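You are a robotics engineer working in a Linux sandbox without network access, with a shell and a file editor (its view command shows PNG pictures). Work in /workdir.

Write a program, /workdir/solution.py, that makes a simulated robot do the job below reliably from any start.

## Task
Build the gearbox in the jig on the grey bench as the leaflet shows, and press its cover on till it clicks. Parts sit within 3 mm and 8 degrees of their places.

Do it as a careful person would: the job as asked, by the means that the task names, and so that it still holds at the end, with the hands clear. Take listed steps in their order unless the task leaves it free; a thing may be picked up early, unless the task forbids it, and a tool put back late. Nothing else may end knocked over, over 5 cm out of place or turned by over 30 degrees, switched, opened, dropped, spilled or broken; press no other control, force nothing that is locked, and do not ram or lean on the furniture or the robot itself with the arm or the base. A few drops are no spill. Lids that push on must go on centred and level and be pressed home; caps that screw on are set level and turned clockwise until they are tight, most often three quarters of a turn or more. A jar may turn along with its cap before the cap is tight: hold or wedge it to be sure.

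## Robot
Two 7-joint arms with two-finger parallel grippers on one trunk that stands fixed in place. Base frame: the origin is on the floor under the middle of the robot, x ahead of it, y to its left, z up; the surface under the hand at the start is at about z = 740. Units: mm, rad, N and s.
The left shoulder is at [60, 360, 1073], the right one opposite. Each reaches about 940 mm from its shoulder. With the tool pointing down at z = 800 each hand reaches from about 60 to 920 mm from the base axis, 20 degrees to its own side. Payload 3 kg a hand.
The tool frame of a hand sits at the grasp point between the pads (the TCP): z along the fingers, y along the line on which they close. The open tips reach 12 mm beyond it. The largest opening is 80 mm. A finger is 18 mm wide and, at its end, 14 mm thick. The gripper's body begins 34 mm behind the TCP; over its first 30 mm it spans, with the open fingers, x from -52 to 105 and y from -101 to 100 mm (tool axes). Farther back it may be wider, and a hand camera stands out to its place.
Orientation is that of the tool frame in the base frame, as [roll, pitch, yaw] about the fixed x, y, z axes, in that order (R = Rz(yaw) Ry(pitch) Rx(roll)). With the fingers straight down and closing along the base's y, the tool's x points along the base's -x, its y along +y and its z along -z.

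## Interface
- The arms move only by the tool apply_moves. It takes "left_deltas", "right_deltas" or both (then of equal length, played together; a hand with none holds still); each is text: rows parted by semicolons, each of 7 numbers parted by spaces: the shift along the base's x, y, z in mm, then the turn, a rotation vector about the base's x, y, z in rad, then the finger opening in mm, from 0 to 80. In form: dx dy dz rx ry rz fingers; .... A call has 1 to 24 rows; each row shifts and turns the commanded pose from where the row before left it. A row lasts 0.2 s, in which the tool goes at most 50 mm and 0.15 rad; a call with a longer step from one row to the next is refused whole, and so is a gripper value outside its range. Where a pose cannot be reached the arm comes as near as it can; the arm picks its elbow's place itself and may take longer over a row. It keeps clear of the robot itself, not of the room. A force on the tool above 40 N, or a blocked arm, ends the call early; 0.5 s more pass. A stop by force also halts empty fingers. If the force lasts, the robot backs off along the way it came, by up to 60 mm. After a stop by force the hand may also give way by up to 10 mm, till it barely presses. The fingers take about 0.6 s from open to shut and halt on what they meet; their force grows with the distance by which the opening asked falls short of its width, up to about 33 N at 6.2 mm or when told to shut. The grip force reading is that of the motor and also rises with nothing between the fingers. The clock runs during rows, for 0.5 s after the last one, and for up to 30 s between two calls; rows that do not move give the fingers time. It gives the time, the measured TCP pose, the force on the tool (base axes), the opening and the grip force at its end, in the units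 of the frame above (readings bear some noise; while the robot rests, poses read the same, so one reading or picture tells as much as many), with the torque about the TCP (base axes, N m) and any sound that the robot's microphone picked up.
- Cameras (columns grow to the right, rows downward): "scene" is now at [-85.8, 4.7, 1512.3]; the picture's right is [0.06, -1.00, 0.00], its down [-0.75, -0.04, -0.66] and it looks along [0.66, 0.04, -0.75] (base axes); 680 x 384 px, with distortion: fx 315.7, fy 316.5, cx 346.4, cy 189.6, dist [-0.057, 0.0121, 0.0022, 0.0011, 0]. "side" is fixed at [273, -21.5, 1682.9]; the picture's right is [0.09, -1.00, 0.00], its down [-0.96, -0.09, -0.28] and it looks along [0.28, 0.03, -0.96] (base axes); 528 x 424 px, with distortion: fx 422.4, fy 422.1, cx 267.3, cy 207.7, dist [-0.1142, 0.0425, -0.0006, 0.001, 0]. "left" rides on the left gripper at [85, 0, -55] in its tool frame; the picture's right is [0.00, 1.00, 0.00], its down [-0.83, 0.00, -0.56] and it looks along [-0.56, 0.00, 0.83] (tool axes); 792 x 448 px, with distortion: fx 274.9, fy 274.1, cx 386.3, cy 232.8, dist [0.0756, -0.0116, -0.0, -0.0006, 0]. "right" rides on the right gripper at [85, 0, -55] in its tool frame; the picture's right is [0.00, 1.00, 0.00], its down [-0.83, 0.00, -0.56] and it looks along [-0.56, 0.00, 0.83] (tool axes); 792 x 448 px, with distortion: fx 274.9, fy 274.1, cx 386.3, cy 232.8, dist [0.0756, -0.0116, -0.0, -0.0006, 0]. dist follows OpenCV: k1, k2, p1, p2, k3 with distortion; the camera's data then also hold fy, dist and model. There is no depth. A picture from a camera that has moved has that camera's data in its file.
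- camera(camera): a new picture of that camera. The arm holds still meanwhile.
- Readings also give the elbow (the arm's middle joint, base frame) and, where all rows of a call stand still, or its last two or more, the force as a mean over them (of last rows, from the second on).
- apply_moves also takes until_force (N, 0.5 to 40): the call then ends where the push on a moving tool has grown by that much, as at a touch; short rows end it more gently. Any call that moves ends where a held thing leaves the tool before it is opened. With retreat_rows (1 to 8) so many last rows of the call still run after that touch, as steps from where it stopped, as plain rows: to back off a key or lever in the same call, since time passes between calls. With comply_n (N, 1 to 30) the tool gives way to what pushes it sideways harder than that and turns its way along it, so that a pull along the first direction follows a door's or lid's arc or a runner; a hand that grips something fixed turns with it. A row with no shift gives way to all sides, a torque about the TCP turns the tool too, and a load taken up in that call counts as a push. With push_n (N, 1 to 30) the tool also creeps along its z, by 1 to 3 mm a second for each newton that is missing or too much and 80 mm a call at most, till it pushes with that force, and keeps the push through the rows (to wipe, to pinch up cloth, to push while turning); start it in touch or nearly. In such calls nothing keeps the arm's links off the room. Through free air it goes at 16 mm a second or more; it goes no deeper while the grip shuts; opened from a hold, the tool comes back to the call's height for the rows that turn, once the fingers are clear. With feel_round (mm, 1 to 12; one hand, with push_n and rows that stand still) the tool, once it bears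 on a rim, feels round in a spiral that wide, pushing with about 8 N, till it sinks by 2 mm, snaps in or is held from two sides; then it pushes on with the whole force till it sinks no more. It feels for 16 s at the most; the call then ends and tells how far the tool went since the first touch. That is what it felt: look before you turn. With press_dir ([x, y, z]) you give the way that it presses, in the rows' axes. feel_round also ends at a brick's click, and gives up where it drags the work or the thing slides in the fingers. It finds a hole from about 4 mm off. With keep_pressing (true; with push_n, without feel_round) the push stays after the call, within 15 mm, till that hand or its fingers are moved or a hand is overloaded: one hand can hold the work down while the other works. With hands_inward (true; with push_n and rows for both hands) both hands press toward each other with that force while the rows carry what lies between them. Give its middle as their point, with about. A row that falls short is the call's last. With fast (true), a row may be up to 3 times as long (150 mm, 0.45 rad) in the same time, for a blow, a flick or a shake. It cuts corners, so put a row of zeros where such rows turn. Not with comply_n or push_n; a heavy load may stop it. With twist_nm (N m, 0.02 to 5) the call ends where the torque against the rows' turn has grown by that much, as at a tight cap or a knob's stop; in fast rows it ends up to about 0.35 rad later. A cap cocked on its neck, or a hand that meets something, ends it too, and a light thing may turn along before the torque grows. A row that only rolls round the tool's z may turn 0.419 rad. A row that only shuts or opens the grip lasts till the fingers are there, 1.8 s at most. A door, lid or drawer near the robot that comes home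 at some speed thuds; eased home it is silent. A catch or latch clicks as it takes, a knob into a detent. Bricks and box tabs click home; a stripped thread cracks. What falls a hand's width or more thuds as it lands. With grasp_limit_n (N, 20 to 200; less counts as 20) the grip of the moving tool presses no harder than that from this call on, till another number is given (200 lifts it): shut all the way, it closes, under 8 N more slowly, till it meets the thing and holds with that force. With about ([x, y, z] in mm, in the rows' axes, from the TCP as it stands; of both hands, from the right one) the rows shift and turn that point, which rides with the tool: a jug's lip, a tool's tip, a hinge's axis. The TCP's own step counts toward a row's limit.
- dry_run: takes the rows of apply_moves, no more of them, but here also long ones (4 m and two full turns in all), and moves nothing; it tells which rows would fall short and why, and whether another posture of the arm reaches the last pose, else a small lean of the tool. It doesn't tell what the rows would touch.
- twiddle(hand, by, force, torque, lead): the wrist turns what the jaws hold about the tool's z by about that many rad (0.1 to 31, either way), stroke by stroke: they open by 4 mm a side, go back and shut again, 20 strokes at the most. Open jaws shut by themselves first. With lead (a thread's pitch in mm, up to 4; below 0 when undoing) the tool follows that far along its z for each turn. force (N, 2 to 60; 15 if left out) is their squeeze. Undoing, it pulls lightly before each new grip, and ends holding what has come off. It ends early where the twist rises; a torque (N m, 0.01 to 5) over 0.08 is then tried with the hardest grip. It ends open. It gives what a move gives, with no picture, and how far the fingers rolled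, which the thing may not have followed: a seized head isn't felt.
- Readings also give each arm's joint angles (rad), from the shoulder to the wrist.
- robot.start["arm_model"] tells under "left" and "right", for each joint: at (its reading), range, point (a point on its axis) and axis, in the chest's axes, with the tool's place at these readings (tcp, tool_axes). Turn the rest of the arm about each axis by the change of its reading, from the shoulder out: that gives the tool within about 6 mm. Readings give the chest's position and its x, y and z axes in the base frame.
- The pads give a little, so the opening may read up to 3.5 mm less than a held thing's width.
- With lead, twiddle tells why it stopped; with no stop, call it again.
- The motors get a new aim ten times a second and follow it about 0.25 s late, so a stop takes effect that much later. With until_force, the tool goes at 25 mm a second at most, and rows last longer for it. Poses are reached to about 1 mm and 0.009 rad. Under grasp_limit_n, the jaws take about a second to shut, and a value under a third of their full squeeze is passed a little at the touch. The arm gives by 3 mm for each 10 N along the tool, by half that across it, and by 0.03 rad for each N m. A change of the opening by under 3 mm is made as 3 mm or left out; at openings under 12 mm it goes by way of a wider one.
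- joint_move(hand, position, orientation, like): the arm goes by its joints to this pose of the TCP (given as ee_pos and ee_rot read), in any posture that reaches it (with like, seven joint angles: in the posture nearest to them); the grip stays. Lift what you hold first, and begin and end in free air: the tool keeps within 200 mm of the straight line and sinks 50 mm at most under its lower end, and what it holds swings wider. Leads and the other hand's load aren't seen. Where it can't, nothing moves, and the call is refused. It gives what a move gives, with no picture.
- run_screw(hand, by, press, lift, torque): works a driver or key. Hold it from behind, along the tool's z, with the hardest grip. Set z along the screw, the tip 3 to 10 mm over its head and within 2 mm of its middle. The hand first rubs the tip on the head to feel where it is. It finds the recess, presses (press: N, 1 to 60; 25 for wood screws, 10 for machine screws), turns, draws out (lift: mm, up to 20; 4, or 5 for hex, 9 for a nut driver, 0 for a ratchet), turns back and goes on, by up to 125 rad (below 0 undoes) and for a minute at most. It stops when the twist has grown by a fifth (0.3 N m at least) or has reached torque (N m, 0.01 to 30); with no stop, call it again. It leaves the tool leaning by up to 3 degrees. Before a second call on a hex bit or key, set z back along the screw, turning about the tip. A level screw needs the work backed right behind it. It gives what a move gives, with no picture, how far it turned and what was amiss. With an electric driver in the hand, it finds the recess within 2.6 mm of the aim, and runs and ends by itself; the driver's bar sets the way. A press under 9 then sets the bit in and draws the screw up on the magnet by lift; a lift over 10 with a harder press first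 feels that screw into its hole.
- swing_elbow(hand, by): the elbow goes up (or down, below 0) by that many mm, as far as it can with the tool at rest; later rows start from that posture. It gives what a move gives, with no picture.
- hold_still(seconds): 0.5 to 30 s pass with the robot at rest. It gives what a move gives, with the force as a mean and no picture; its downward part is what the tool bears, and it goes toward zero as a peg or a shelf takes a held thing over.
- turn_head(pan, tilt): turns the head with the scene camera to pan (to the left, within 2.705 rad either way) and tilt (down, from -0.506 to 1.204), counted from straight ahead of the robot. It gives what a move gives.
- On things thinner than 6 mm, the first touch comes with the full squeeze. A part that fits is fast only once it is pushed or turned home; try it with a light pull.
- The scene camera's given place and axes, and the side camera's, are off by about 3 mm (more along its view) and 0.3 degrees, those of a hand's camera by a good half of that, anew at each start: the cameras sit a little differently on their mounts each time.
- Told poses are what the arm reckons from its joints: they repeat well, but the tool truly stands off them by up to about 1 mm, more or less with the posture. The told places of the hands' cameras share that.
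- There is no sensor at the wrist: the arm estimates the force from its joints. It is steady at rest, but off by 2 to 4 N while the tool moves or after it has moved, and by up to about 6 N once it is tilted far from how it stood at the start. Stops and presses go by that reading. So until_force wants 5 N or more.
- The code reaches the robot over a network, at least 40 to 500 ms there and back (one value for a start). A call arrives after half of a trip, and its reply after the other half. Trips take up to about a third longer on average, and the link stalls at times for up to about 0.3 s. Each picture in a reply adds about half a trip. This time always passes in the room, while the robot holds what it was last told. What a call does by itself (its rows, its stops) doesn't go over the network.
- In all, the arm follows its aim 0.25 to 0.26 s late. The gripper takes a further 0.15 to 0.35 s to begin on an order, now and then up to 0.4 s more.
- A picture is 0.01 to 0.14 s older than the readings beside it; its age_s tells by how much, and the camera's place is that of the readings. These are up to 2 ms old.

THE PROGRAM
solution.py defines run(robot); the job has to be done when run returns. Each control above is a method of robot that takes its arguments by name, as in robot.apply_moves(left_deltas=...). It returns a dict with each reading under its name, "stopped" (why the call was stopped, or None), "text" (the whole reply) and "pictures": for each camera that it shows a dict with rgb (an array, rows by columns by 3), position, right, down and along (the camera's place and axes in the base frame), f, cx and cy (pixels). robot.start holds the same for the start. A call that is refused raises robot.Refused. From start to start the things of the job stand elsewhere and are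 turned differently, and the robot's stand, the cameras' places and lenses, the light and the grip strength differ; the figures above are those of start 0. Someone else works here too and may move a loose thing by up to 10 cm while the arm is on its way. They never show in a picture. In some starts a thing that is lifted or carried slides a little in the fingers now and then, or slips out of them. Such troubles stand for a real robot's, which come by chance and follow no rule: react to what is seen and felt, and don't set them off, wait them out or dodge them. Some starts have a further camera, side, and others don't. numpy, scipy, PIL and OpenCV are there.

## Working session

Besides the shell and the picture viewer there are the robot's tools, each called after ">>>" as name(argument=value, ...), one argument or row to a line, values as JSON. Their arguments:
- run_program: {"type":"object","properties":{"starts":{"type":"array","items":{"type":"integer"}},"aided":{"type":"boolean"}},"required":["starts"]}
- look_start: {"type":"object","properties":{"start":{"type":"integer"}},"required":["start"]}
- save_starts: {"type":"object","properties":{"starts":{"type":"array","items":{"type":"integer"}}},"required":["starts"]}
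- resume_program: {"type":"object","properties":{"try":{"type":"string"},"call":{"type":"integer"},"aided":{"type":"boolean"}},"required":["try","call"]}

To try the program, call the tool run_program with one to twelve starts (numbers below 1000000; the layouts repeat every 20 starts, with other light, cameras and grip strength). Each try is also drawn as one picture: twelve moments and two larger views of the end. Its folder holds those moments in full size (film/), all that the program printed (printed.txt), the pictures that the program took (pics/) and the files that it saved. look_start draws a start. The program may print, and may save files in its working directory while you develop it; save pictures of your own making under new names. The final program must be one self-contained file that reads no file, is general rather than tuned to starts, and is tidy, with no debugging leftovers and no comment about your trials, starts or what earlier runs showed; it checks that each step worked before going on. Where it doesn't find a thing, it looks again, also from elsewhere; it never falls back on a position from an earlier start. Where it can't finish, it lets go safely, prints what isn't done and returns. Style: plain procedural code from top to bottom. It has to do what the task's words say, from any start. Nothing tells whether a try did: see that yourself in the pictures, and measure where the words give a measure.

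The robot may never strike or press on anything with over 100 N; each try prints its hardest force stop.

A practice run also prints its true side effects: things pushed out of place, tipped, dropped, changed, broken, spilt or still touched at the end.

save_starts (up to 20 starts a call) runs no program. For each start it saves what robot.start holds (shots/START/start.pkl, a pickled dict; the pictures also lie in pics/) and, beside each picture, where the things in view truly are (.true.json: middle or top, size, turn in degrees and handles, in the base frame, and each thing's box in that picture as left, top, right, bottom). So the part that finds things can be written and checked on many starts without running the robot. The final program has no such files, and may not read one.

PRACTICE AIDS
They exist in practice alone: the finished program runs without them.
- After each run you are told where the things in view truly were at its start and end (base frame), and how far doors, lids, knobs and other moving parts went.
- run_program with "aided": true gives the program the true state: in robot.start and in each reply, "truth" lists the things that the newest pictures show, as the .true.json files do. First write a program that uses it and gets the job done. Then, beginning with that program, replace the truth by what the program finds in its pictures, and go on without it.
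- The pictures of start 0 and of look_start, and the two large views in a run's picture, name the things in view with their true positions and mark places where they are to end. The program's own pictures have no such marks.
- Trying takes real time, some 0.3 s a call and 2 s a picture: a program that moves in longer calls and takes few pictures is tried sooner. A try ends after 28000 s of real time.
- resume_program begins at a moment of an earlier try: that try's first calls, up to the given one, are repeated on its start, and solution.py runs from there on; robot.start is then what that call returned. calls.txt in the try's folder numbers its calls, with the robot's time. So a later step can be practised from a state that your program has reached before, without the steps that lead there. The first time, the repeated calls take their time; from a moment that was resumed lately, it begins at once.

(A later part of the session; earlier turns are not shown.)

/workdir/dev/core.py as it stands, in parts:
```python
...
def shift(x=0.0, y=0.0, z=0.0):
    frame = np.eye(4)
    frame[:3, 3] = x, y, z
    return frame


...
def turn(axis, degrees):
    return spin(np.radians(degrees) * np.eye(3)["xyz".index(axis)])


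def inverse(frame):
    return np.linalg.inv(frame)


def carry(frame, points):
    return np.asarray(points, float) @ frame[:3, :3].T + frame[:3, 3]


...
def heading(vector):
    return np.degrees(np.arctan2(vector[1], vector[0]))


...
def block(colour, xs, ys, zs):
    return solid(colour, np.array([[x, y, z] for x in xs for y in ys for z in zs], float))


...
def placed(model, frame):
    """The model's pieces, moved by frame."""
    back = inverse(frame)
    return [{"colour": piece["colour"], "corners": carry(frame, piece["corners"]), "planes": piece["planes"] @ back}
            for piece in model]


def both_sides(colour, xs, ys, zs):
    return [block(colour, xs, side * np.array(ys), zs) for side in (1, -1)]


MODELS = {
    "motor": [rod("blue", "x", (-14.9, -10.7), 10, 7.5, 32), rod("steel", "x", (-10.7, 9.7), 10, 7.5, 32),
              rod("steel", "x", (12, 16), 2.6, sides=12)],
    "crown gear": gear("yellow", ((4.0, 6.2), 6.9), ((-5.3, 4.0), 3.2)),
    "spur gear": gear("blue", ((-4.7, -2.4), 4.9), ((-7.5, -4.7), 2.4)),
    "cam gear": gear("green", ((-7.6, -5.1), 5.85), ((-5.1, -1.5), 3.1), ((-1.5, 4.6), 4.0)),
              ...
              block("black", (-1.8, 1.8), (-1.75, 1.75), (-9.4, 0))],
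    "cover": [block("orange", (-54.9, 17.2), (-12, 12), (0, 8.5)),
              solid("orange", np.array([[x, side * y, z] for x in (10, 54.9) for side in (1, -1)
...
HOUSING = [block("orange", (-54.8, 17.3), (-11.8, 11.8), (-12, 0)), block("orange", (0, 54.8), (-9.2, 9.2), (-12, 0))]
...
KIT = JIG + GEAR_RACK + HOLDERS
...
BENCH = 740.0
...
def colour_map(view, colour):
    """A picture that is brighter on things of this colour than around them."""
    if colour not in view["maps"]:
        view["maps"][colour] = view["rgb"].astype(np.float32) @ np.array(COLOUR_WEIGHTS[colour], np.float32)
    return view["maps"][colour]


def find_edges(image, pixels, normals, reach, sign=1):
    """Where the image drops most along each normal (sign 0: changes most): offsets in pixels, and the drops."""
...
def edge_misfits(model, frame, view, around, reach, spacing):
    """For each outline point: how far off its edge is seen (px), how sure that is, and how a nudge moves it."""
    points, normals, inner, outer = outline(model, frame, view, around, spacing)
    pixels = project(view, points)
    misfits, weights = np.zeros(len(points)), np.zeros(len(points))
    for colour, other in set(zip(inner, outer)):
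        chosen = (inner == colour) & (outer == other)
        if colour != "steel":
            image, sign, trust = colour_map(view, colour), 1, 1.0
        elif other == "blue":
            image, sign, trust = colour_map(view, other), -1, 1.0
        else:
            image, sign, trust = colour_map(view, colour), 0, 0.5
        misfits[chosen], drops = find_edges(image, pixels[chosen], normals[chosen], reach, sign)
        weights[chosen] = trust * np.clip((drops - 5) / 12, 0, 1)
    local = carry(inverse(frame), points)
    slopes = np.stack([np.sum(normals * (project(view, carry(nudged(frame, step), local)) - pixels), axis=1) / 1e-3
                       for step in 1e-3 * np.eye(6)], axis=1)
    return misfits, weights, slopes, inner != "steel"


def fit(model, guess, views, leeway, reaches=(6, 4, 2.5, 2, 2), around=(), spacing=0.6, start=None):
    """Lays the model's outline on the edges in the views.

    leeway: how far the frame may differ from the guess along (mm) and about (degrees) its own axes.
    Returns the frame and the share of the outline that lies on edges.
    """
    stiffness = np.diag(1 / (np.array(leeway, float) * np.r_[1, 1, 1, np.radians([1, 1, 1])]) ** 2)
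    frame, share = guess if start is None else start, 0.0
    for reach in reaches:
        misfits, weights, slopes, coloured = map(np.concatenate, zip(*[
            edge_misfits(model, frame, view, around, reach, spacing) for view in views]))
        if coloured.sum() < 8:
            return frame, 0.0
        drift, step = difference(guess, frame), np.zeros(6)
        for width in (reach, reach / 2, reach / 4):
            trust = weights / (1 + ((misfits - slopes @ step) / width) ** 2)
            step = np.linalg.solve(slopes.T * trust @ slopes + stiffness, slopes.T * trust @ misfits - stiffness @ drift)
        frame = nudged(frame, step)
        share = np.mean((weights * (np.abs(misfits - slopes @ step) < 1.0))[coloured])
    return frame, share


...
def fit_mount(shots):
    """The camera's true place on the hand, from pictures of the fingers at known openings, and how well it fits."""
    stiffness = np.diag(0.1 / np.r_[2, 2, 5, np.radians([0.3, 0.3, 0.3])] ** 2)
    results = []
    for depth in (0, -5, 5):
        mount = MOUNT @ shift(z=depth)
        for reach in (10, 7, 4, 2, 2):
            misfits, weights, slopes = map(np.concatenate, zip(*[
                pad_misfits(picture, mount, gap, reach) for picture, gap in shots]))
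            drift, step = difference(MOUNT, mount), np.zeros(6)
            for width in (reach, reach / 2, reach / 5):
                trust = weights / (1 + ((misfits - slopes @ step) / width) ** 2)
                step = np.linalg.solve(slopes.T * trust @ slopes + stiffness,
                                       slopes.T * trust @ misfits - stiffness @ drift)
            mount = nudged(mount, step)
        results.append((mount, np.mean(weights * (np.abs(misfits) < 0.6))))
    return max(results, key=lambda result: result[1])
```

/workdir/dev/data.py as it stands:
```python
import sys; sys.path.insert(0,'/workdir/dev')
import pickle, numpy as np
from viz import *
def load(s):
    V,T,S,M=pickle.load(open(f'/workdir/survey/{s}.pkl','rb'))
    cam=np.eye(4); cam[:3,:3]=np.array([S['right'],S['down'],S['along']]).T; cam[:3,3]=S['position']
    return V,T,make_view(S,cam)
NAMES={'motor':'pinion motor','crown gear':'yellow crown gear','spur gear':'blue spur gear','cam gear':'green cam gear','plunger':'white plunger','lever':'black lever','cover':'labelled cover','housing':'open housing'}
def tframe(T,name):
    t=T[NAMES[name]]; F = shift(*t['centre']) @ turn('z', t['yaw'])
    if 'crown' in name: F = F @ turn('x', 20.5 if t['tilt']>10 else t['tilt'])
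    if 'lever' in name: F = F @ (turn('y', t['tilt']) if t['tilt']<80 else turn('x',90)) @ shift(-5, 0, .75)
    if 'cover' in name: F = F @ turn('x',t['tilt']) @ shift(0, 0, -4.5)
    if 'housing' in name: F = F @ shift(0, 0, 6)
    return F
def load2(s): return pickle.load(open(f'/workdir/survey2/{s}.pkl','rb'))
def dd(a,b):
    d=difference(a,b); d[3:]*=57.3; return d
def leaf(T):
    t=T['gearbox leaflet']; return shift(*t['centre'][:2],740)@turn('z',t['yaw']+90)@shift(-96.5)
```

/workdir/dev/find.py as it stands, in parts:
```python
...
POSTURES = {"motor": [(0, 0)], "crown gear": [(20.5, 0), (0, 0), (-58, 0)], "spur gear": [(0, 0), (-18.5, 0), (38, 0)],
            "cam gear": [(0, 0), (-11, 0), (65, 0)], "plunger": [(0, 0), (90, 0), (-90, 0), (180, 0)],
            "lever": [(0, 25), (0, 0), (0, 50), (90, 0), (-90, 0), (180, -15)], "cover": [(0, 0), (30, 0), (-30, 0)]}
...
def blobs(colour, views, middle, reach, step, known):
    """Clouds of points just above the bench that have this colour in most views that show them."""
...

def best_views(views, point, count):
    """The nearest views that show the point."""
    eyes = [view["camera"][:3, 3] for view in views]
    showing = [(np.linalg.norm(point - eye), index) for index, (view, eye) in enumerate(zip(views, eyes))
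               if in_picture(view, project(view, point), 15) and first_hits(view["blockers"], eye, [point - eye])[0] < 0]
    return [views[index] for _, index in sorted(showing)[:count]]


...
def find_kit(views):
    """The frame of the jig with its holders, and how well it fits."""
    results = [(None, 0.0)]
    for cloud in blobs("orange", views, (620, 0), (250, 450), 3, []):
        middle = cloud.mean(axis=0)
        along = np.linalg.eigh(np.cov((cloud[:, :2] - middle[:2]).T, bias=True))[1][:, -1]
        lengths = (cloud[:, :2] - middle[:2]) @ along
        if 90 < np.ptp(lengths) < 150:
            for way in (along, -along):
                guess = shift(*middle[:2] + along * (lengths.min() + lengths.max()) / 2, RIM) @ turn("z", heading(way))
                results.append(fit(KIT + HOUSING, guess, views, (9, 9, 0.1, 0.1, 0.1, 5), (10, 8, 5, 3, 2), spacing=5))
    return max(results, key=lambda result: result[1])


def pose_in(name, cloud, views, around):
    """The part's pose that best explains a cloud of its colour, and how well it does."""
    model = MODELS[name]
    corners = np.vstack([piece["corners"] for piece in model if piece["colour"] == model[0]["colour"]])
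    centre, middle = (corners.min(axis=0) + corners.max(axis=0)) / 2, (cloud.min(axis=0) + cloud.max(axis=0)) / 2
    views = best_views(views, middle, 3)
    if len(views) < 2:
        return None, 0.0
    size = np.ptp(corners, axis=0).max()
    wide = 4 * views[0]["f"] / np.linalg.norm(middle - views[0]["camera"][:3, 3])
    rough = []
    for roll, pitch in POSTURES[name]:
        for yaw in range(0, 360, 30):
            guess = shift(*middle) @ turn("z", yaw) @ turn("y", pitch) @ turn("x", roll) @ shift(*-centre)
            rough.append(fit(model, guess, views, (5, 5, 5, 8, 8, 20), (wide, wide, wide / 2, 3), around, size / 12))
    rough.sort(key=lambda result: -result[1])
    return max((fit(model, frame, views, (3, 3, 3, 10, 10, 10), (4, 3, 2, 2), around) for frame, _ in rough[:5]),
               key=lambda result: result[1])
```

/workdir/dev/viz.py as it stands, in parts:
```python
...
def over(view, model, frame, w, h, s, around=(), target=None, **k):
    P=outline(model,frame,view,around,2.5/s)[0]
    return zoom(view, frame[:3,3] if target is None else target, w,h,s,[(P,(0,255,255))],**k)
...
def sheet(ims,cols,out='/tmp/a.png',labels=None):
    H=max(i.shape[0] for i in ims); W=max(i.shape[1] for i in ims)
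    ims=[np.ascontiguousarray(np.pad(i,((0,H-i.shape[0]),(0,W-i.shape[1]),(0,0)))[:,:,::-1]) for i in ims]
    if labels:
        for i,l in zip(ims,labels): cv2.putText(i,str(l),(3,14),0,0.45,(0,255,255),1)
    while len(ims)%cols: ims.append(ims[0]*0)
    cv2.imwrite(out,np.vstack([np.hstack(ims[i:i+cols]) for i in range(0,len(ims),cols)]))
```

View /tmp/a.png

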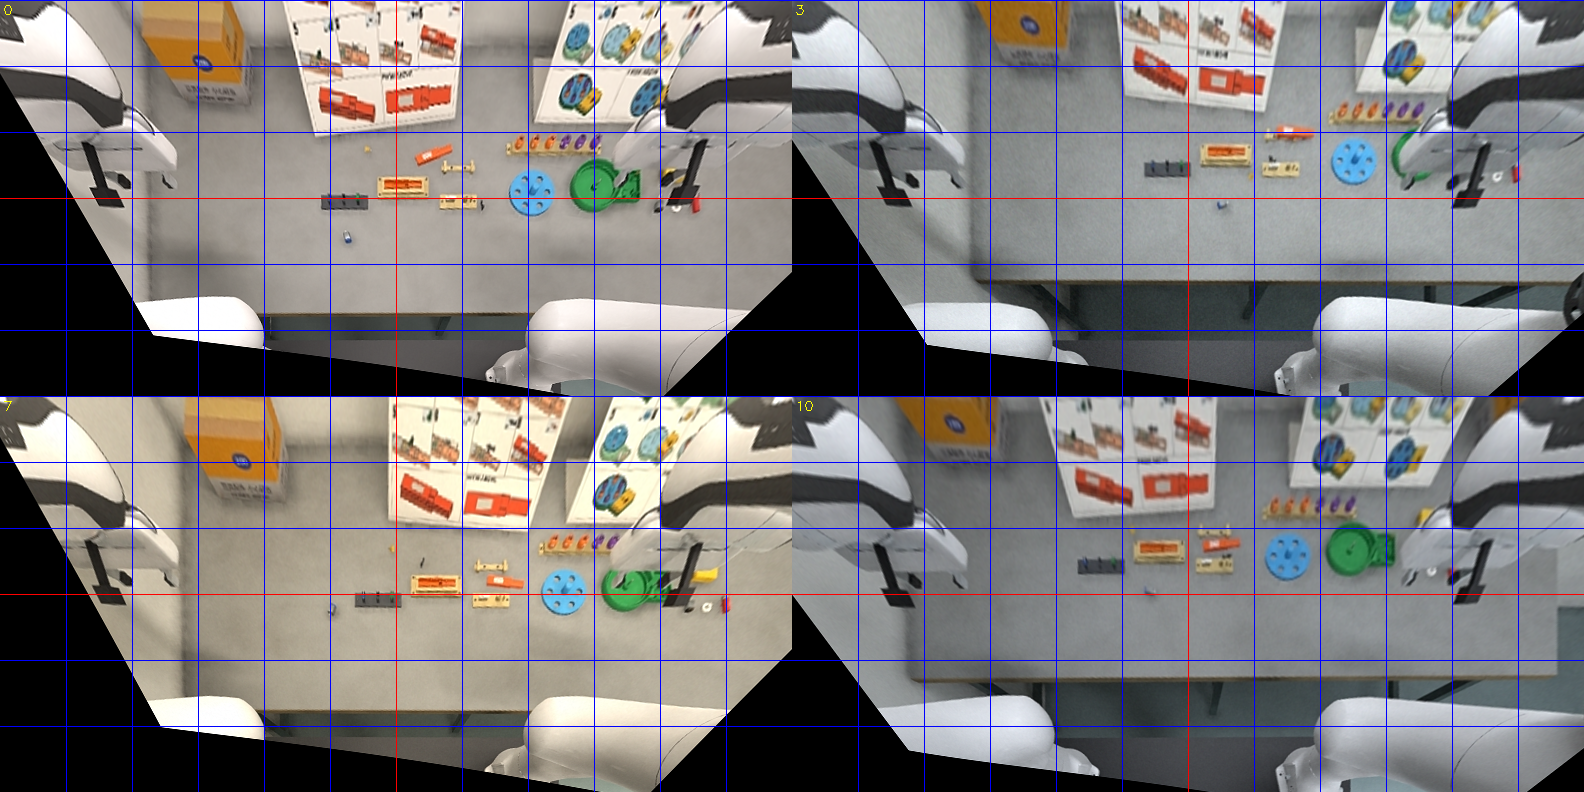

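```bash
cd /workdir && cat > /tmp/t3.py <<'E'
import sys; sys.path.insert(0,'/workdir/dev')
from data import *
import time
exec(open('/workdir/dev/find.py').read())
for s in map(int,sys.argv[1:]):
    V,T,S,C=load2(s)
    H=tframe(T,'housing'); known=placed(KIT+HOUSING,H); L=leaf(T)
    out=[]
    for n in MODELS:
        t0=time.time()
        B=blobs(MODELS[n][0]['colour'],V,(610,0),(260,440),2,known)
        B=[b for b in B if not (carry(inverse(L),b.mean(0))[0]>-3 and abs(carry(inverse(L),b.mean(0))[1])<215)]
        c=np.array(T[NAMES[n]]['centre'])
        d=[(int(np.linalg.norm(b.mean(0)-c)),len(b),int(np.ptp(b[:,:2],axis=0).max())) for b in B]
        d.sort()
        out.append(f'   {n:10s} {time.time()-t0:.1f}s n={len(d)} '+' '.join('%d:%d/%d'%x for x in d[:9]))
    print(s); print('\n'.join(out))
E
python3 /tmp/t3.py 0 3 5 6 10 12 14 17 19
```

```text
0
   motor      0.5s n=3 12:122/18 114:82/12 555:19253/138
   crown gear 0.4s n=1 2:134/18
   spur gear  0.4s n=3 2:82/12 129:122/18 591:19253/138
   cam gear   0.4s n=1 1:130/16
   plunger    0.4s n=10 1:230/28 147:494/30 218:1/0 222:1/0 225:2/2 233:12/8 236:2/2 257:1/0 324:7/2
   lever      0.4s n=27 1:268/28 86:1/0 96:1/0 102:2/2 107:2/2 110:2/2 113:24/12 119:1/0 127:4/4
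   cover      0.4s n=8 10:4818/110 61:5/6 64:3/4 67:1/0 250:565/36 284:1/0 295:566/50 327:106/28
3
   motor      0.5s n=4 15:81/18 232:109/16 347:185/60 357:1/0
   crown gear 0.4s n=2 3:170/18 22:1/0
   spur gear  0.5s n=4 2:109/16 226:81/18 536:185/60 538:1/0
   cam gear   0.4s n=1 1:210/22
   plunger    0.4s n=2 3:327/32 116:467/40
   lever      0.4s n=22 2:316/34 31:8/6 45:1/0 58:4/4 59:1/0 64:249/54 66:13/8 70:52/22 75:3/2
   cover      0.5s n=1 2:6445/112
5
   motor      0.5s n=4 83:22/8 86:52/10 96:74/10 632:19268/138
   crown gear 0.4s n=1 2:98/14
   spur gear  0.4s n=4 3:74/10 99:52/10 106:22/8 591:19268/138
   cam gear   0.5s n=1 2:140/16
   plunger    0.4s n=7 2:250/28 57:1/0 57:321/24 142:3/2 160:5/4 322:220/16 350:458/38
   lever      0.4s n=35 1:287/28 15:1/0 18:1/0 25:1/0 63:1/0 150:5/6 155:1/0 155:5/8 156:1/0
   cover      0.4s n=4 8:4434/114 204:496/38 250:620/50 271:91/26
6
   motor      0.5s n=3 15:102/18 79:79/12 557:19132/136
   crown gear 0.4s n=1 3:214/22
   spur gear  0.4s n=3 3:79/12 88:102/18 591:19132/136
   cam gear   0.5s n=1 1:154/16
   plunger    0.4s n=7 1:198/28 163:379/34 319:186/16 326:1/0 331:4/2 338:3/2 347:476/38
   lever      0.4s n=30 3:269/28 21:1/0 69:3/2 78:2/2 79:4/2 96:5/4 102:6/4 111:1/0 115:2/2
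   cover      0.4s n=4 12:5637/112 203:571/36 247:793/54 280:103/28
10
   motor      0.4s n=5 14:65/16 204:80/14 407:1/0 415:15770/148 476:19/14
   crown gear 0.4s n=4 5:285/28 288:1/0 291:2/2 292:2/2
   spur gear  0.4s n=5 2:80/14 192:65/16 593:1/0 593:15770/148 659:19/14
   cam gear   0.5s n=3 1:168/20 19:3/2 644:3382/110
   plunger    0.4s n=4 1:230/30 62:437/34 172:3/2 177:6/4
   lever      0.4s n=22 4:376/28 26:7/4 82:1/0 87:2/2 95:2/2 96:3/2 121:1/0 122:1/0 129:1/0
   cover      0.4s n=3 11:5120/112 65:2/2 68:1/0
12
   motor      0.4s n=3 15:172/18 73:138/20 657:23632/150
   crown gear 0.4s n=2 2:125/14 201:2/2
   spur gear  0.4s n=3 3:138/20 77:172/18 597:23632/150
   cam gear   0.4s n=1 2:158/18
   plunger    0.5s n=3 5:255/30 109:351/36 406:7/10
   lever      0.5s n=38 1:187/34 51:1/0 55:1/0 55:2/2 59:2/2 59:4/6 60:1/0 60:1/0 66:31/12
   cover      0.5s n=1 3:6708/114
14
   motor      0.5s n=3 14:154/20 115:77/12 497:19221/136
   crown gear 0.4s n=5 2:138/14 61:16/8 71:1/0 75:2/2 207:2/2
   spur gear  0.4s n=3 4:77/12 121:154/20 591:19221/136
   cam gear   0.4s n=1 2:141/16
   plunger    0.4s n=5 2:288/28 102:375/26 256:13/4 269:16/10 350:880/46
   lever      0.4s n=46 1:237/26 62:2/2 92:2/2 120:1/0 147:1/0 148:1/0 151:12/10 152:1/0 154:7/8
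   cover      0.4s n=6 4:4894/118 49:1/0 53:2/2 185:639/38 230:654/58 259:124/28
17
   motor      0.5s n=3 14:107/20 217:90/12 375:372/58
   crown gear 0.5s n=1 6:244/26
   spur gear  0.4s n=3 3:90/12 232:107/20 536:372/58
   cam gear   0.4s n=1 1:143/16
   plunger    0.4s n=6 5:315/24 14:22/6 155:365/32 205:331/20 209:8/4 214:4/2
   lever      0.5s n=20 0:193/24 183:2/2 204:1/0 234:1/0 235:5/6 236:1/0 238:1/0 240:1/0 244:10/12
   cover      0.4s n=2 12:3315/112 18:185/30
19
   motor      0.5s n=16 81:137/18 86:2/2 262:75/12 337:10/12 339:181/32 346:3/4 348:641/128 351:247/36 365:2/2
   crown gear 0.5s n=1 2:142/16
   spur gear  0.4s n=16 3:75/12 186:137/18 189:2/2 550:10/12 558:181/32 559:641/128 566:2/2 570:3/4 579:130/34
   cam gear   0.4s n=1 1:142/16
   plunger    0.4s n=4 2:271/28 125:138/26 218:12/6 349:492/38
   lever      0.4s n=46 0:204/24 179:1/0 179:1/0 183:4/4 185:2/2 186:1/0 188:1/0 191:1/0 193:3/4
   cover      0.5s n=5 3:3807/114 180:522/38 225:10/12 225:470/58 256:87/28
```

```bash
cd /workdir && cat >> dev/find.py <<'E'


def find_part(name, views, middle, reach, known):
    """The poses, best first, at which the views may show the part within reach of middle, each with how well it fits."""
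    model = MODELS[name]
    size = np.ptp(np.vstack([piece["corners"] for piece in model]), axis=0).max()
    step = 1.0 if max(reach) < 100 else 2.0
    results = []
    for cloud in blobs(model[0]["colour"], views, middle, reach, step, known):
        extent = np.ptp(cloud[:, :2], axis=0).max()
        if len(cloud) * step ** 2 > 60 and size / 4 < extent < size + 16:
            results.append(pose_in(name, cloud, views, known))
    return sorted((result for result in results if result[1] > 0), key=lambda result: -result[1])
E
cat > /tmp/t4.py <<'E'
import sys; sys.path.insert(0,'/workdir/dev')
from data import *
import time
exec(open('/workdir/dev/find.py').read())
def err(n,F,T):
    G=tframe(T,n); c=(5,0,-.75) if n=='lever' else (0,0,4.5) if n=='cover' else (0,0,0)
    ax=1 if 'gear' in n else 0
    return '%4.1f %3.0f/%3.0f'%(np.linalg.norm(carry(F,c)-carry(G,c)),np.degrees(np.arccos(np.clip(F[:3,ax]@G[:3,ax],-1,1))),np.degrees(np.arccos(np.clip(F[:3,2]@G[:3,2],-1,1))) if ax==0 else 0)
mode=sys.argv[1]
R={}
for s in map(int,sys.argv[2:]):
    V,T,S,C=load2(s)
    H=tframe(T,'housing'); known=placed(KIT+HOUSING,H); L=leaf(T)
    out=[]; t0=time.time()
    for n in MODELS:
        c=np.array(T[NAMES[n]]['centre'])
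        r=find_part(n,V,(610,0),(260,440),known) if mode=='s' else find_part(n,C[n],c[:2]+(4,-3),(75,75) if n=='cover' else (35,35),known)
        R[s,n]=r
        out.append(f'{n[:3]} '+(err(n,r[0][0],T)+' '+'/'.join('%.2f'%x[1] for x in r[:2]) if r else 'none'))
    print('%2d %2.0fs'%(s,time.time()-t0),' | '.join(out),flush=True)
pickle.dump(R,open(f'/tmp/R{mode}.pkl','wb'))
E
export OMP_NUM_THREADS=1 OPENBLAS_NUM_THREADS=1; python3 /tmp/t4.py c $(seq 0 19) > /tmp/c.txt 2>&1 & python3 /tmp/t4.py s $(seq 0 9) > /tmp/s.txt 2>&1; wait; cat /tmp/c.txt /tmp/s.txt
```

```text
 0 14s mot  1.3   1/  1 0.79 | cro  1.0   5/  0 0.98 | spu  0.8   1/  0 0.93 | cam  0.7   1/  0 0.66 | plu  0.2   1/  1 0.94 | lev  0.9   1/  1 0.89/0.35 | cov  0.6   0/  1 0.97
 1 12s mot 26.3 179/  2 0.79 | cro  0.7   4/  0 1.00 | spu  0.2   1/  0 0.95 | cam  0.2   1/  0 0.82 | plu  0.2   0/  1 0.92 | lev  0.6   0/  0 0.86 | cov  1.0   0/  0 0.95
 2 12s mot  0.9   2/  2 0.56 | cro  0.5   2/  0 0.99 | spu  0.7   0/  0 0.92 | cam  0.6   1/  0 0.71 | plu  0.6   0/  1 0.93 | lev  0.9   3/  3 0.91 | cov  1.1   1/  1 0.98
 3 10s mot  1.4   2/  2 0.59 | cro  0.2   1/  0 0.99 | spu  0.5   0/  0 0.93 | cam  0.5   2/  0 0.69 | plu  0.1   1/  1 0.95 | lev  0.6   1/  1 0.85 | cov none
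 4 10s mot  1.5   1/  1 0.60 | cro  0.7   6/  0 0.99 | spu  1.2   1/  0 0.97 | cam  1.1   0/  0 0.89 | plu  0.5   1/  2 0.93 | lev  0.8   1/  2 0.87 | cov none
 5 12s mot  0.9   1/  2 0.66 | cro  0.4   1/  0 0.99 | spu  0.4   1/  0 0.95 | cam  0.9   0/  0 0.88 | plu  0.4   0/  1 0.91 | lev  0.5  36/ 59 0.79 | cov  1.0   0/  0 0.98
 6 12s mot  0.7   6/  7 0.56 | cro  0.5   3/  0 1.00 | spu  0.5   0/  0 0.99 | cam  0.3   0/  0 0.84 | plu  0.3   0/  1 0.91 | lev  0.8   3/179 0.84 | cov  1.5   0/  0 0.98
 7 12s mot  1.2  11/ 11 0.35 | cro  1.1   2/  0 1.00 | spu  0.8   1/  0 0.93 | cam  0.6   1/  0 0.74 | plu  1.7   0/  1 0.98 | lev  1.3   1/  1 0.59 | cov  2.0   1/  1 0.65
 8 12s mot  2.0   6/  6 0.44 | cro  0.3   4/  0 0.96 | spu  0.5   2/  0 0.93 | cam  1.0   0/  0 0.81 | plu  0.7   0/  2 0.92 | lev  1.0   2/  3 0.90 | cov  1.0   0/  0 0.98
 9 12s mot 26.7 147/ 33 0.89 | cro  0.8   5/  0 0.98 | spu  0.6   0/  0 0.97 | cam  0.7   1/  0 0.83 | plu  0.6   0/  2 0.93 | lev  1.0   1/  1 0.97 | cov  1.0   0/  0 0.98
10 12s mot 27.2 148/ 32 0.85 | cro  0.9   2/  0 0.99 | spu  1.2   1/  0 0.91 | cam  1.1   1/  0 0.70 | plu  0.2   1/  2 0.95 | lev  1.1   0/  1 0.74 | cov  0.7   0/  0 0.98
11 12s mot  2.0   2/  2 0.60 | cro  0.6   1/  0 0.97 | spu  0.4   1/  0 0.97 | cam  0.3   1/  0 0.80 | plu  0.8   1/  1 0.95 | lev  0.3   1/  1 0.78 | cov  1.5   1/  0 0.93
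12 18s mot 28.5 146/ 34 0.84 | cro  0.9   2/  0 0.99 | spu  0.5   0/  0 0.94 | cam  0.6   0/  0 0.74 | plu  0.3   0/  1 0.96 | lev  0.8   1/  1 0.63/0.26 | cov none
13 11s mot  1.6   1/  1 0.57 | cro  0.9   6/  0 1.00 | spu  0.6   1/  0 0.91 | cam  0.5   1/  0 0.74 | plu  0.5   1/  1 0.96 | lev  0.7   1/  1 0.84 | cov  0.7   0/  0 0.98
14 13s mot 28.2 148/ 32 0.87 | cro  0.7   1/  0 0.97 | spu  0.4   0/  0 0.96 | cam  0.3   1/  0 0.80 | plu  0.9   0/  2 0.87/0.35 | lev  0.8   0/  0 0.96 | cov  0.8   0/  0 0.98
15 14s mot 28.2 146/ 34 0.83 | cro  1.2   6/  0 1.00 | spu  0.8   0/  0 0.98 | cam  0.9   1/  0 0.77 | plu  0.5   1/  1 0.95 | lev  0.6   4/  4 0.85/0.36 | cov  1.0   0/  0 0.97
16 11s mot 26.7 178/ 12 0.67 | cro  1.5   2/  0 0.87 | spu  1.2   1/  0 0.94 | cam  1.3   1/  0 0.80 | plu  0.1   0/  0 0.95 | lev  2.0   3/  2 0.87 | cov  1.0   0/  1 0.97
17 11s mot 28.3 150/ 30 0.84 | cro  0.6   6/  0 0.99 | spu  0.5   1/  0 0.98 | cam  0.6   1/  0 0.85 | plu  0.7   0/  2 0.90 | lev  0.8   0/  0 0.76 | cov  1.4   1/  1 0.97
18 11s mot  1.5   2/  2 0.78 | cro  1.0   2/  0 0.97 | spu  0.6   0/  0 0.90 | cam  0.4   1/  0 0.80 | plu  0.3   0/  1 0.94 | lev  1.1   0/  0 0.82 | cov  0.8   0/  1 0.98
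19 10s mot 26.7 174/ 29 0.75 | cro  0.3   2/  0 1.00 | spu  0.6   1/  0 0.95 | cam  0.4   0/  0 0.82 | plu  0.9   0/  1 0.95 | lev  1.1   0/  0 0.90 | cov none
 0 28s mot  2.0   1/  6 0.74/0.37 | cro  3.0   6/  0 0.83 | spu  1.8   3/  0 0.93/0.50 | cam  1.3   1/  0 0.74 | plu  0.6   1/  2 0.92/0.61 | lev  0.7   0/  1 0.97/0.72 | cov  4.9   0/  2 0.74/0.32
 1 28s mot  0.5   6/  6 0.71/0.38 | cro  1.0   2/  0 0.97 | spu  0.7   3/  0 0.97/0.56 | cam  1.1   0/  0 0.90 | plu  0.9   1/  3 0.82/0.80 | lev  1.3   1/  6 0.85/0.48 | cov  2.0   0/  2 0.98
 2 31s mot  0.8   2/  3 0.81/0.42 | cro  1.0   4/  0 0.98 | spu  0.9   2/  0 1.00/0.58 | cam  0.7   0/  0 0.88 | plu  0.9   5/  4 0.85/0.57 | lev  1.0   1/  1 0.91/0.49 | cov  1.0   0/  1 1.00/0.25
 3 21s mot 27.0 171/  9 0.89/0.41 | cro  0.6   2/  0 1.00 | spu  0.8   7/  0 1.00/0.49 | cam  0.6   3/  0 0.86 | plu 107.0 144/ 65 0.91/0.85 | lev  0.5   4/  4 0.90/0.63 | cov  1.2   0/  2 0.97
 4 21s mot 27.2 171/  9 0.84/0.42 | cro  1.0   6/  0 0.95 | spu  0.8   2/  0 0.98/0.57 | cam  0.9   0/  0 0.89 | plu  0.7   1/  3 0.87 | lev  1.5   4/  3 0.95/0.40 | cov  0.6   1/ 60 0.91
 5 26s mot 97.9 156/ 23 0.81/0.46 | cro  1.4   1/  0 0.97 | spu  0.8   1/  0 0.96/0.45 | cam  0.3   4/  0 0.74 | plu  1.0   0/  1 0.92/0.49 | lev  1.3  36/ 54 0.66/0.41 | cov  2.0   1/  2 0.97/0.29
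 6 24s mot  1.1   1/  1 0.82/0.32 | cro  0.7   3/  0 0.99 | spu  0.4   2/  0 0.98/0.42 | cam  1.0   1/  0 0.89 | plu  0.2   1/  0 0.92/0.79 | lev  1.2   4/178 0.99/0.36 | cov  2.0   1/  2 0.97/0.31
 7 19s mot 28.9 162/ 18 0.76/0.35 | cro  2.4  19/  0 0.70 | spu  3.1  33/  0 0.66/0.53 | cam  2.3   6/  0 0.66 | plu  1.2   1/  4 0.78/0.45 | lev  1.4   2/  4 0.94/0.53 | cov 52.7   1/  2 0.89
 8 27s mot  1.8   6/  6 0.70/0.33 | cro  0.5   7/  0 0.87 | spu  1.6   1/  0 1.00/0.47 | cam  0.2   3/  0 0.88 | plu 152.1  69/ 85 0.95/0.95 | lev  1.4   2/  2 0.98/0.47 | cov  2.4   1/  1 1.00/0.31
 9 29s mot  1.1   1/  1 0.69/0.42 | cro  1.4   6/  0 1.00 | spu  0.7   2/  0 1.00/0.39 | cam  0.8   0/  0 0.91 | plu  1.6  12/119 0.71/0.51 | lev  0.6   2/  2 0.79/0.46 | cov  1.8   1/  1 0.70/0.29
```

```bash
cd /workdir && cat > /tmp/t5.py <<'E'
import sys; sys.path.insert(0,'/workdir/dev')
from data import *
exec(open('/workdir/dev/find.py').read())
R=pickle.load(open('/tmp/Rc.pkl','rb'))
ims=[];lab=[]
for s,n in ((3,'cover'),(4,'cover'),(12,'cover'),(19,'cover'),(7,'motor'),(9,'motor'),(1,'motor'),(5,'lever'),(3,'lever')):
    V,T,S,C=load2(s); H=tframe(T,'housing'); known=placed(KIT+HOUSING,H)
    c=np.array(T[NAMES[n]]['centre'])
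    if n=='cover': print(s,[(len(b),np.ptp(b,axis=0)) for b in blobs('orange',C[n],c[:2],(75,75),1,known)])
    F=R[s,n][0][0] if R[s,n] else tframe(T,n)
    e=150 if n=='cover' else 70
    for v in C[n]: ims.append(over(v,MODELS[n],F,e,e*.6,260/e,target=c,right=-v['camera'][:3,0])); lab.append(f'{s} {n}')
sheet(ims,6,labels=lab)
E
python3 /tmp/t5.py
```

```text
3 [(15818, array([ 28., 131.,  21.]))]
4 [(14438, array([ 41., 126.,  21.])), (1, array([0., 0., 0.])), (1, array([0., 0., 0.]))]
12 [(23258, array([ 54., 126.,  21.])), (2, array([1., 0., 0.])), (1, array([0., 0., 0.])), (1, array([0., 0., 0.]))]
19 [(14155, array([ 37., 132.,  21.])), (4, array([0., 3., 0.])), (2, array([0., 1., 0.])), (2, array([0., 1., 0.]))]
```

View /tmp/a.png

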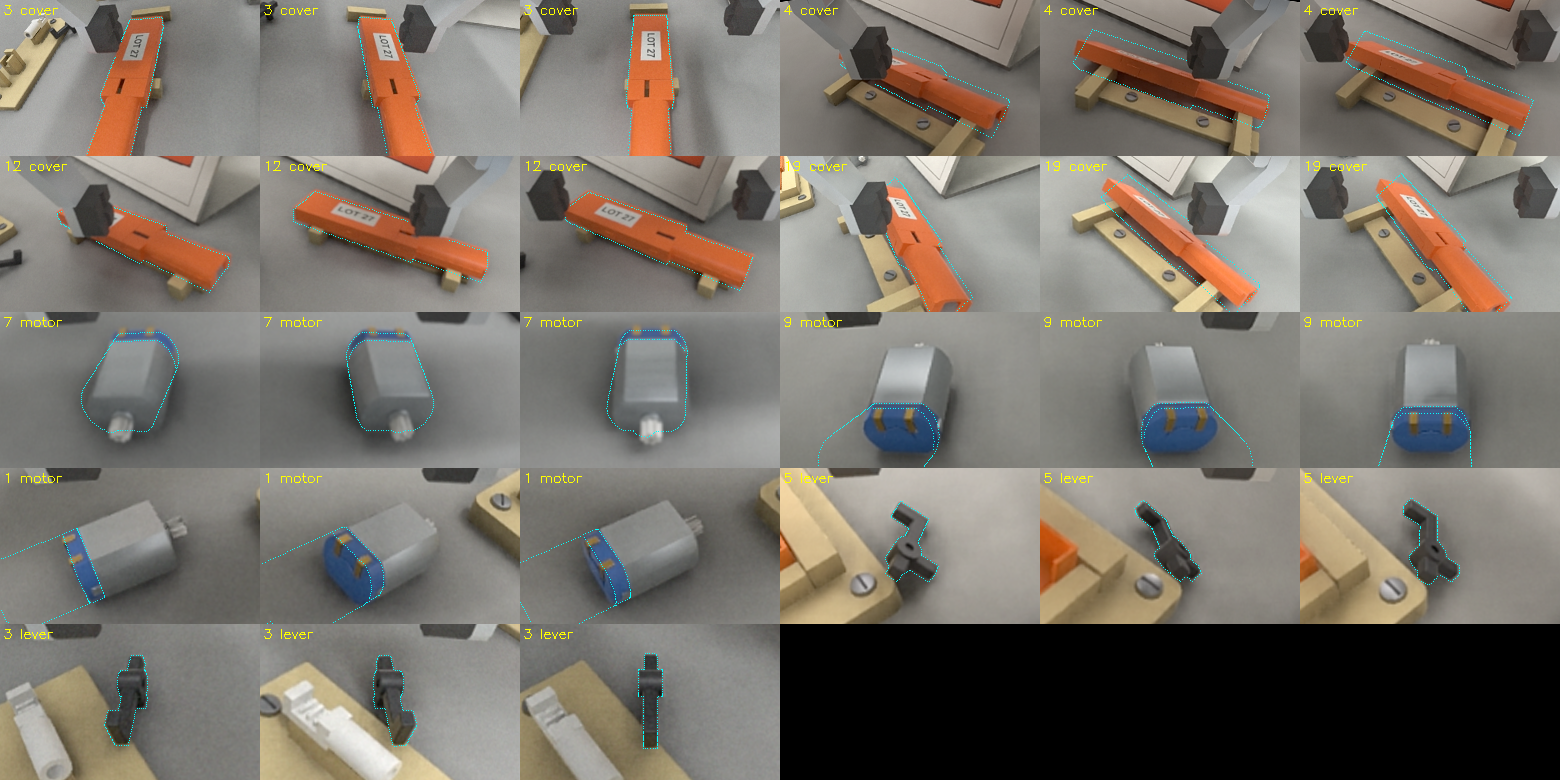

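```bash
cd /workdir && python3 - <<'E'
s=open('dev/core.py').read()
s=s.replace('''            image, sign, trust = colour_map(view, colour), 1, 1.0
        elif other == "blue":
            image, sign, trust = colour_map(view, other), -1, 1.0
        else:
            image, sign, trust = colour_map(view, colour), 0, 0.5
        misfits[chosen], drops = find_edges(image, pixels[chosen], normals[chosen], reach, sign)
        weights[chosen] = trust * np.clip((drops - 5) / 12, 0, 1)''','''            image, sign = colour_map(view, colour), 1
        elif other == "blue":
            image, sign = colour_map(view, other), -1
        else:
            image, sign = colour_map(view, colour), 0
        misfits[chosen], drops = find_edges(image, pixels[chosen], normals[chosen], reach, sign)
        weights[chosen] = np.clip((drops - 5) / 12, 0, 1)''')
s=s.replace("    return misfits, weights, slopes, inner != \"steel\"","    return misfits, weights, slopes")
s=s.replace('''        misfits, weights, slopes, coloured = map(np.concatenate, zip(*[''','''        misfits, weights, slopes = map(np.concatenate, zip(*[''')
s=s.replace("        if coloured.sum() < 8:","        if len(misfits) < 8:")
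s=s.replace("share = np.mean((weights * (np.abs(misfits - slopes @ step) < 1.0))[coloured])","share = np.mean(weights * (np.abs(misfits - slopes @ step) < 1.0))")
s=s.replace('''def both_sides(''','''def corners_of(model):
    return np.vstack([piece["corners"] for piece in model])


def distances(points, pieces):
    """How far each point lies outside the nearest of the pieces; below 0 it is inside."""
    return np.min([(points @ piece["planes"][:, :3].T + piece["planes"][:, 3]).max(axis=-1) for piece in pieces], axis=0)


def both_sides(''')
open('dev/core.py','w').write(s)
s=open('dev/find.py').read()
a=s.index('def pose_in(')
s=s[:a]+'''def pose_in(name, cloud, views, around):
    """The part's pose that best explains a cloud of its colour, and how well it does."""
    model = MODELS[name]
    coloured = corners_of([piece for piece in model if piece["colour"] == model[0]["colour"]])
    centre, middle = ((points.min(axis=0) + points.max(axis=0)) / 2 for points in (coloured, cloud))
    views = best_views(views, middle, 3)
    if len(views) < 2:
        return None, 0.0
    wide = 4 * views[0]["f"] / np.linalg.norm(middle - views[0]["camera"][:3, 3])
    tilt = 0.3 if name == "motor" else 8
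    rough = []
    for roll, pitch in POSTURES[name]:
        for yaw in heading(long_axis(cloud)) + np.arange(0, 360, 180 if name == "cover" else 30):
            guess = shift(*middle) @ turn("z", yaw) @ turn("y", pitch) @ turn("x", roll) @ shift(*-centre)
            rough.append(fit(model, guess, views, (5, 5, 5, tilt, tilt, 20), (wide, wide, wide / 2, 3), around, 1.5))
    rough.sort(key=lambda result: -result[1])
    results = [fit(model, frame, views, (3, 3, 3, tilt, tilt, 10), (4, 3, 2, 2), around) for frame, _ in rough[:5]]
    results = [result for result in results if carry(result[0], corners_of(model))[:, 2].min() > BENCH - 4]
    return max(results + [(None, 0.0)], key=lambda result: result[1])


def find_part(name, views, middle, reach, known):
    """The poses, best first, at which the views may show the part within reach of middle, each with how well it fits."""
    model = MODELS[name]
    size = np.ptp(corners_of(model), axis=0).max()
    step = 1.0 if max(reach) < 100 else 2.0
    results = []
    for cloud in blobs(model[0]["colour"], views, middle, reach, step, known):
        extent = np.ptp(cloud[:, :2], axis=0).max()
        if len(cloud) * step ** 2 > 60 and size / 4 < extent < 1.2 * size + 16:
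            results.append(pose_in(name, cloud, views, known))
    return sorted((result for result in results if result[1] > 0), key=lambda result: -result[1])
'''
s=s.replace('''def best_views(''','''def long_axis(cloud):
    return np.linalg.eigh(np.cov(cloud[:, :2].T, bias=True))[1][:, -1]


def best_views(''')
s=s.replace('''        middle = cloud.mean(axis=0)
        along = np.linalg.eigh(np.cov((cloud[:, :2] - middle[:2]).T, bias=True))[1][:, -1]
''','''        middle, along = cloud.mean(axis=0), long_axis(cloud)
''')
open('dev/find.py','w').write(s)
s=open('dev/core.py').read()
s=s.replace('''    "cover": [block("orange", (-54.9, 17.2), (-12, 12), (0, 8.5)),''','''    "cover": [block("orange", (-54.9, 17.2), (-12, 12), (0, 8.5)),''')
open('dev/core.py','w').write(s)
E
export OMP_NUM_THREADS=1 OPENBLAS_NUM_THREADS=1; python3 /tmp/t4.py c $(seq 0 19) > /tmp/c.txt 2>&1 & python3 /tmp/t4.py s $(seq 7 19) > /tmp/s.txt 2>&1; wait; cat /tmp/c.txt /tmp/s.txt
```

```text
 0 14s mot  1.4   1/  1 0.67 | cro  1.1   1/  0 0.97 | spu  0.7   1/  0 0.94 | cam  0.7   1/  0 0.67 | plu  0.2   1/  1 0.94 | lev  0.9   1/  1 0.89/0.23 | cov  0.6   0/  1 0.98
 1 12s mot  0.7   0/  0 0.72 | cro  0.6   1/  0 0.89 | spu  0.2   1/  0 0.93 | cam  0.2   1/  0 0.83 | plu  0.2   0/  1 0.92 | lev  0.6   0/  0 0.86 | cov  1.0   0/  0 0.95
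 2 12s mot  1.1   1/  0 0.63 | cro  0.5   2/  0 0.95 | spu  0.8   1/  0 0.90 | cam  0.6   1/  0 0.73 | plu  0.6   0/  1 0.93 | lev  0.9   3/  3 0.91 | cov  1.1   1/  1 0.98
 3 12s mot  1.5   1/  0 0.61 | cro  0.2   1/  0 0.93 | spu  0.5   0/  0 0.94 | cam  0.5   2/  0 0.72 | plu  0.1   1/  1 0.95 | lev  0.6   1/  1 0.86 | cov  1.4   0/  0 0.95
 4 14s mot  1.8   0/  0 0.66 | cro  0.7   4/  0 0.87 | spu  1.2   1/  0 0.95 | cam  1.1   0/  0 0.85 | plu  0.5   1/  2 0.93 | lev  0.8   1/  2 0.87/0.22 | cov  0.9   1/ 60 0.90
 5 11s mot  1.0   0/  0 0.70 | cro  0.4   1/  0 0.92 | spu  0.4   2/  0 0.95 | cam  0.8   1/  0 0.88 | plu  0.4   0/  1 0.91 | lev  0.5  36/ 59 0.79 | cov  1.0   0/  0 0.98
 6 11s mot  7.2   0/  0 0.30 | cro  0.5   2/  0 0.86 | spu  0.5   0/  0 0.94 | cam  0.4   0/  0 0.83 | plu  0.3   0/  1 0.92 | lev  0.8   3/179 0.84 | cov  1.5   0/  0 0.98
 7 11s mot  7.3   0/  0 0.30 | cro  1.1   2/  0 0.90 | spu  0.8   1/  0 0.94 | cam  0.7   1/  0 0.72 | plu  1.7   0/  1 0.98 | lev  1.3   1/  1 0.59 | cov 13.5   2/  5 0.45
 8 11s mot  8.3   0/  0 0.32 | cro  0.4   4/  0 0.90 | spu  0.5   2/  0 0.91 | cam  1.0   0/  0 0.80 | plu  0.7   0/  1 0.92 | lev  1.0   2/  3 0.91 | cov  1.0   0/  0 0.98
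 9 11s mot  2.3   0/  0 0.74 | cro  0.8   5/  0 0.98 | spu  0.5   0/  0 0.89 | cam  0.6   1/  0 0.82 | plu  0.6   0/  2 0.93 | lev  1.0   1/  1 0.97 | cov  1.0   0/  0 0.98
10 10s mot  1.5   1/  0 0.66 | cro  0.8   1/  0 0.89 | spu  1.2   0/  0 0.92 | cam  1.1   1/  0 0.72 | plu  0.2   1/  2 0.95 | lev  1.1   0/  1 0.74 | cov  0.7   0/  0 0.98
11 10s mot  2.2   0/  0 0.66 | cro  0.6   1/  0 0.92 | spu  0.4   1/  0 0.92 | cam  0.4   1/  0 0.80 | plu  0.8   1/  1 0.95 | lev  0.3   1/  1 0.78 | cov  1.5   1/  0 0.93
12 20s mot  1.2   1/  0 0.72 | cro  0.9   4/  0 0.91 | spu  0.4   1/  0 0.89 | cam  0.6   0/  0 0.73 | plu  0.3   0/  1 0.96 | lev  0.8   0/  0 0.64/0.39 | cov  1.3   1/  1 0.96
13 11s mot  1.9   0/  0 0.57 | cro  0.9   6/  0 0.88 | spu  0.6   1/  0 0.88 | cam  0.6   0/  0 0.73 | plu  0.5   1/  1 0.96 | lev  0.8   1/  1 0.84 | cov  0.7   0/  0 0.98
14 14s mot  1.3   0/  0 0.77 | cro  0.7   1/  0 0.94 | spu  0.5   0/  0 0.89 | cam  0.3   1/  0 0.79 | plu  0.9   0/  2 0.87/0.45 | lev  0.8   0/  0 0.96 | cov  0.8   0/  0 0.98
15 15s mot  0.8   1/  0 0.71 | cro  1.2   6/  0 0.91 | spu  0.8   0/  0 0.95 | cam  0.9   1/  0 0.75 | plu  0.5   1/  1 0.95 | lev  0.6   4/  4 0.86/0.38 | cov  1.0   0/  0 0.97
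16 11s mot  1.4   0/  0 0.62 | cro  1.4   2/  0 0.80 | spu  1.1   1/  0 0.92 | cam  1.3   0/  0 0.79 | plu  0.1   0/  0 0.95 | lev  2.0   3/  2 0.87 | cov  1.0   0/  1 0.97
17 10s mot  1.4   1/  1 0.49 | cro  0.6   6/  0 0.82 | spu  0.4   1/  0 0.94 | cam  0.6   1/  0 0.84 | plu  0.7   0/  2 0.90 | lev  0.9   0/  0 0.76 | cov  1.4   1/  1 0.95
18 10s mot  1.5   2/  0 0.61 | cro  1.0   2/  0 0.91 | spu  0.4   0/  0 0.90 | cam  0.3   1/  0 0.82 | plu  0.3   0/  1 0.94 | lev  1.1   0/  0 0.82 | cov  0.8   0/  1 0.98
19  9s mot  1.1   0/  0 0.82 | cro  0.3   2/  0 0.96 | spu  0.6   1/  0 0.94 | cam  0.4   1/  0 0.83 | plu  0.9   0/  1 0.95 | lev  1.1   0/  0 0.90 | cov  1.5   0/ 60 0.95
 7 21s mot  1.9   0/  0 0.60/0.25 | cro  2.4  19/  0 0.64 | spu  2.6   2/  0 0.67/0.36 | cam  2.4   5/  0 0.70 | plu  1.2   1/  3 0.78/0.42 | lev  1.4   2/  4 0.94/0.53 | cov 52.7   1/  3 0.89
 8 30s mot  1.2   0/  0 0.70/0.28 | cro  0.4   8/  0 0.85 | spu  1.6   1/  0 0.98/0.44 | cam  0.2   3/  0 0.89 | plu  0.8   2/  1 0.95/0.94 | lev  1.4   2/  2 0.98/0.40 | cov  2.0   1/  1 1.00/0.17
 9 31s mot  1.2   0/  0 0.65/0.23 | cro  1.4   6/  0 0.93 | spu  0.7   2/  0 1.00/0.37 | cam  0.8   0/  0 0.92 | plu  0.5   2/  2 0.69/0.51 | lev  0.6   2/  2 0.79/0.48 | cov  1.7   1/  1 0.70/0.18
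10 18s mot  0.8   2/  0 0.64/0.30 | cro  1.6   5/  0 0.86 | spu  2.1   3/  0 0.89/0.43 | cam  1.0   3/  0 0.86 | plu  1.7  27/ 84 0.81/0.63 | lev  1.7   1/  3 0.88 | cov  0.9   0/  1 0.99
11 19s mot  0.5   0/  0 0.69/0.29 | cro  0.8   4/  0 0.90 | spu  0.5   2/  0 0.97/0.37 | cam  0.2   2/  0 0.86 | plu  0.5   3/  4 0.77/0.55 | lev  0.6   1/  1 0.95/0.38 | cov  2.0   1/  2 0.98
12 27s mot  1.6   1/  0 0.71/0.31 | cro  1.1   2/  0 0.66 | spu  1.3   1/  0 0.99/0.54 | cam  1.5   2/  0 0.65 | plu 104.4 144/ 71 0.92/0.85 | lev  1.1   2/  3 0.72/0.70 | cov  4.1   1/  4 0.88
13 38s mot  2.3   1/  0 0.51/0.22 | cro  1.5   8/  0 0.70 | spu  1.8   1/  0 0.94/0.50 | cam  1.6   2/  0 0.66 | plu  1.1   1/  2 0.94/0.73 | lev  1.3   1/  2 0.71/0.67 | cov  1.0   0/  0 0.99/0.23
14 29s mot  1.5   1/  0 0.68/0.32 | cro  0.2   1/  0 0.92/0.32 | spu  0.9   1/  0 0.98/0.38 | cam  0.6   1/  0 0.92 | plu  0.9   1/  0 0.93/0.58 | lev  0.3   0/  1 0.95/0.60 | cov  0.9   1/  1 0.99/0.22
15 41s mot  1.5   0/  0 0.61/0.28 | cro  1.8   7/  0 0.74 | spu  1.3   0/  0 0.97/0.36 | cam  1.2   2/  0 0.91 | plu  0.1   1/  1 0.93/0.57 | lev  0.7   1/  1 0.84/0.70 | cov  2.0   3/ 37 0.73/0.20
16 14s mot 51.9  10/  0 0.77/0.23 | cro  2.2   3/  0 0.93/0.93 | spu  1.0   6/  0 0.97/0.49 | cam  1.2   1/  0 0.87 | plu 158.1 111/ 95 0.91/0.86 | lev none | cov  0.5   1/  1 0.99
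17 19s mot  2.4   0/  0 0.54/0.19 | cro  0.9   5/  0 0.84 | spu  0.9   1/  0 0.93/0.37 | cam  0.8   4/  0 0.88 | plu  1.0   2/  2 0.96/0.71 | lev  1.3   2/  2 0.82/0.64 | cov  2.7   0/  1 0.90/0.17
18 22s mot  2.7   0/  0 0.58/0.26 | cro  2.9   4/  0 0.87 | spu  2.0   2/  0 0.84/0.53 | cam  1.6   1/  0 0.83 | plu  1.1   2/  5 0.88/0.51 | lev  3.0   4/  7 0.92 | cov  4.0   0/  0 0.99
19 47s mot 69.1   4/  0 0.58/0.30 | cro  0.5   3/  0 0.88 | spu  0.7   2/  0 0.98/0.50 | cam  0.6   2/  0 0.86 | plu  1.1   1/  2 0.93/0.49 | lev  1.3   2/  2 0.94/0.54 | cov  1.8   1/ 59 1.00/0.44
```

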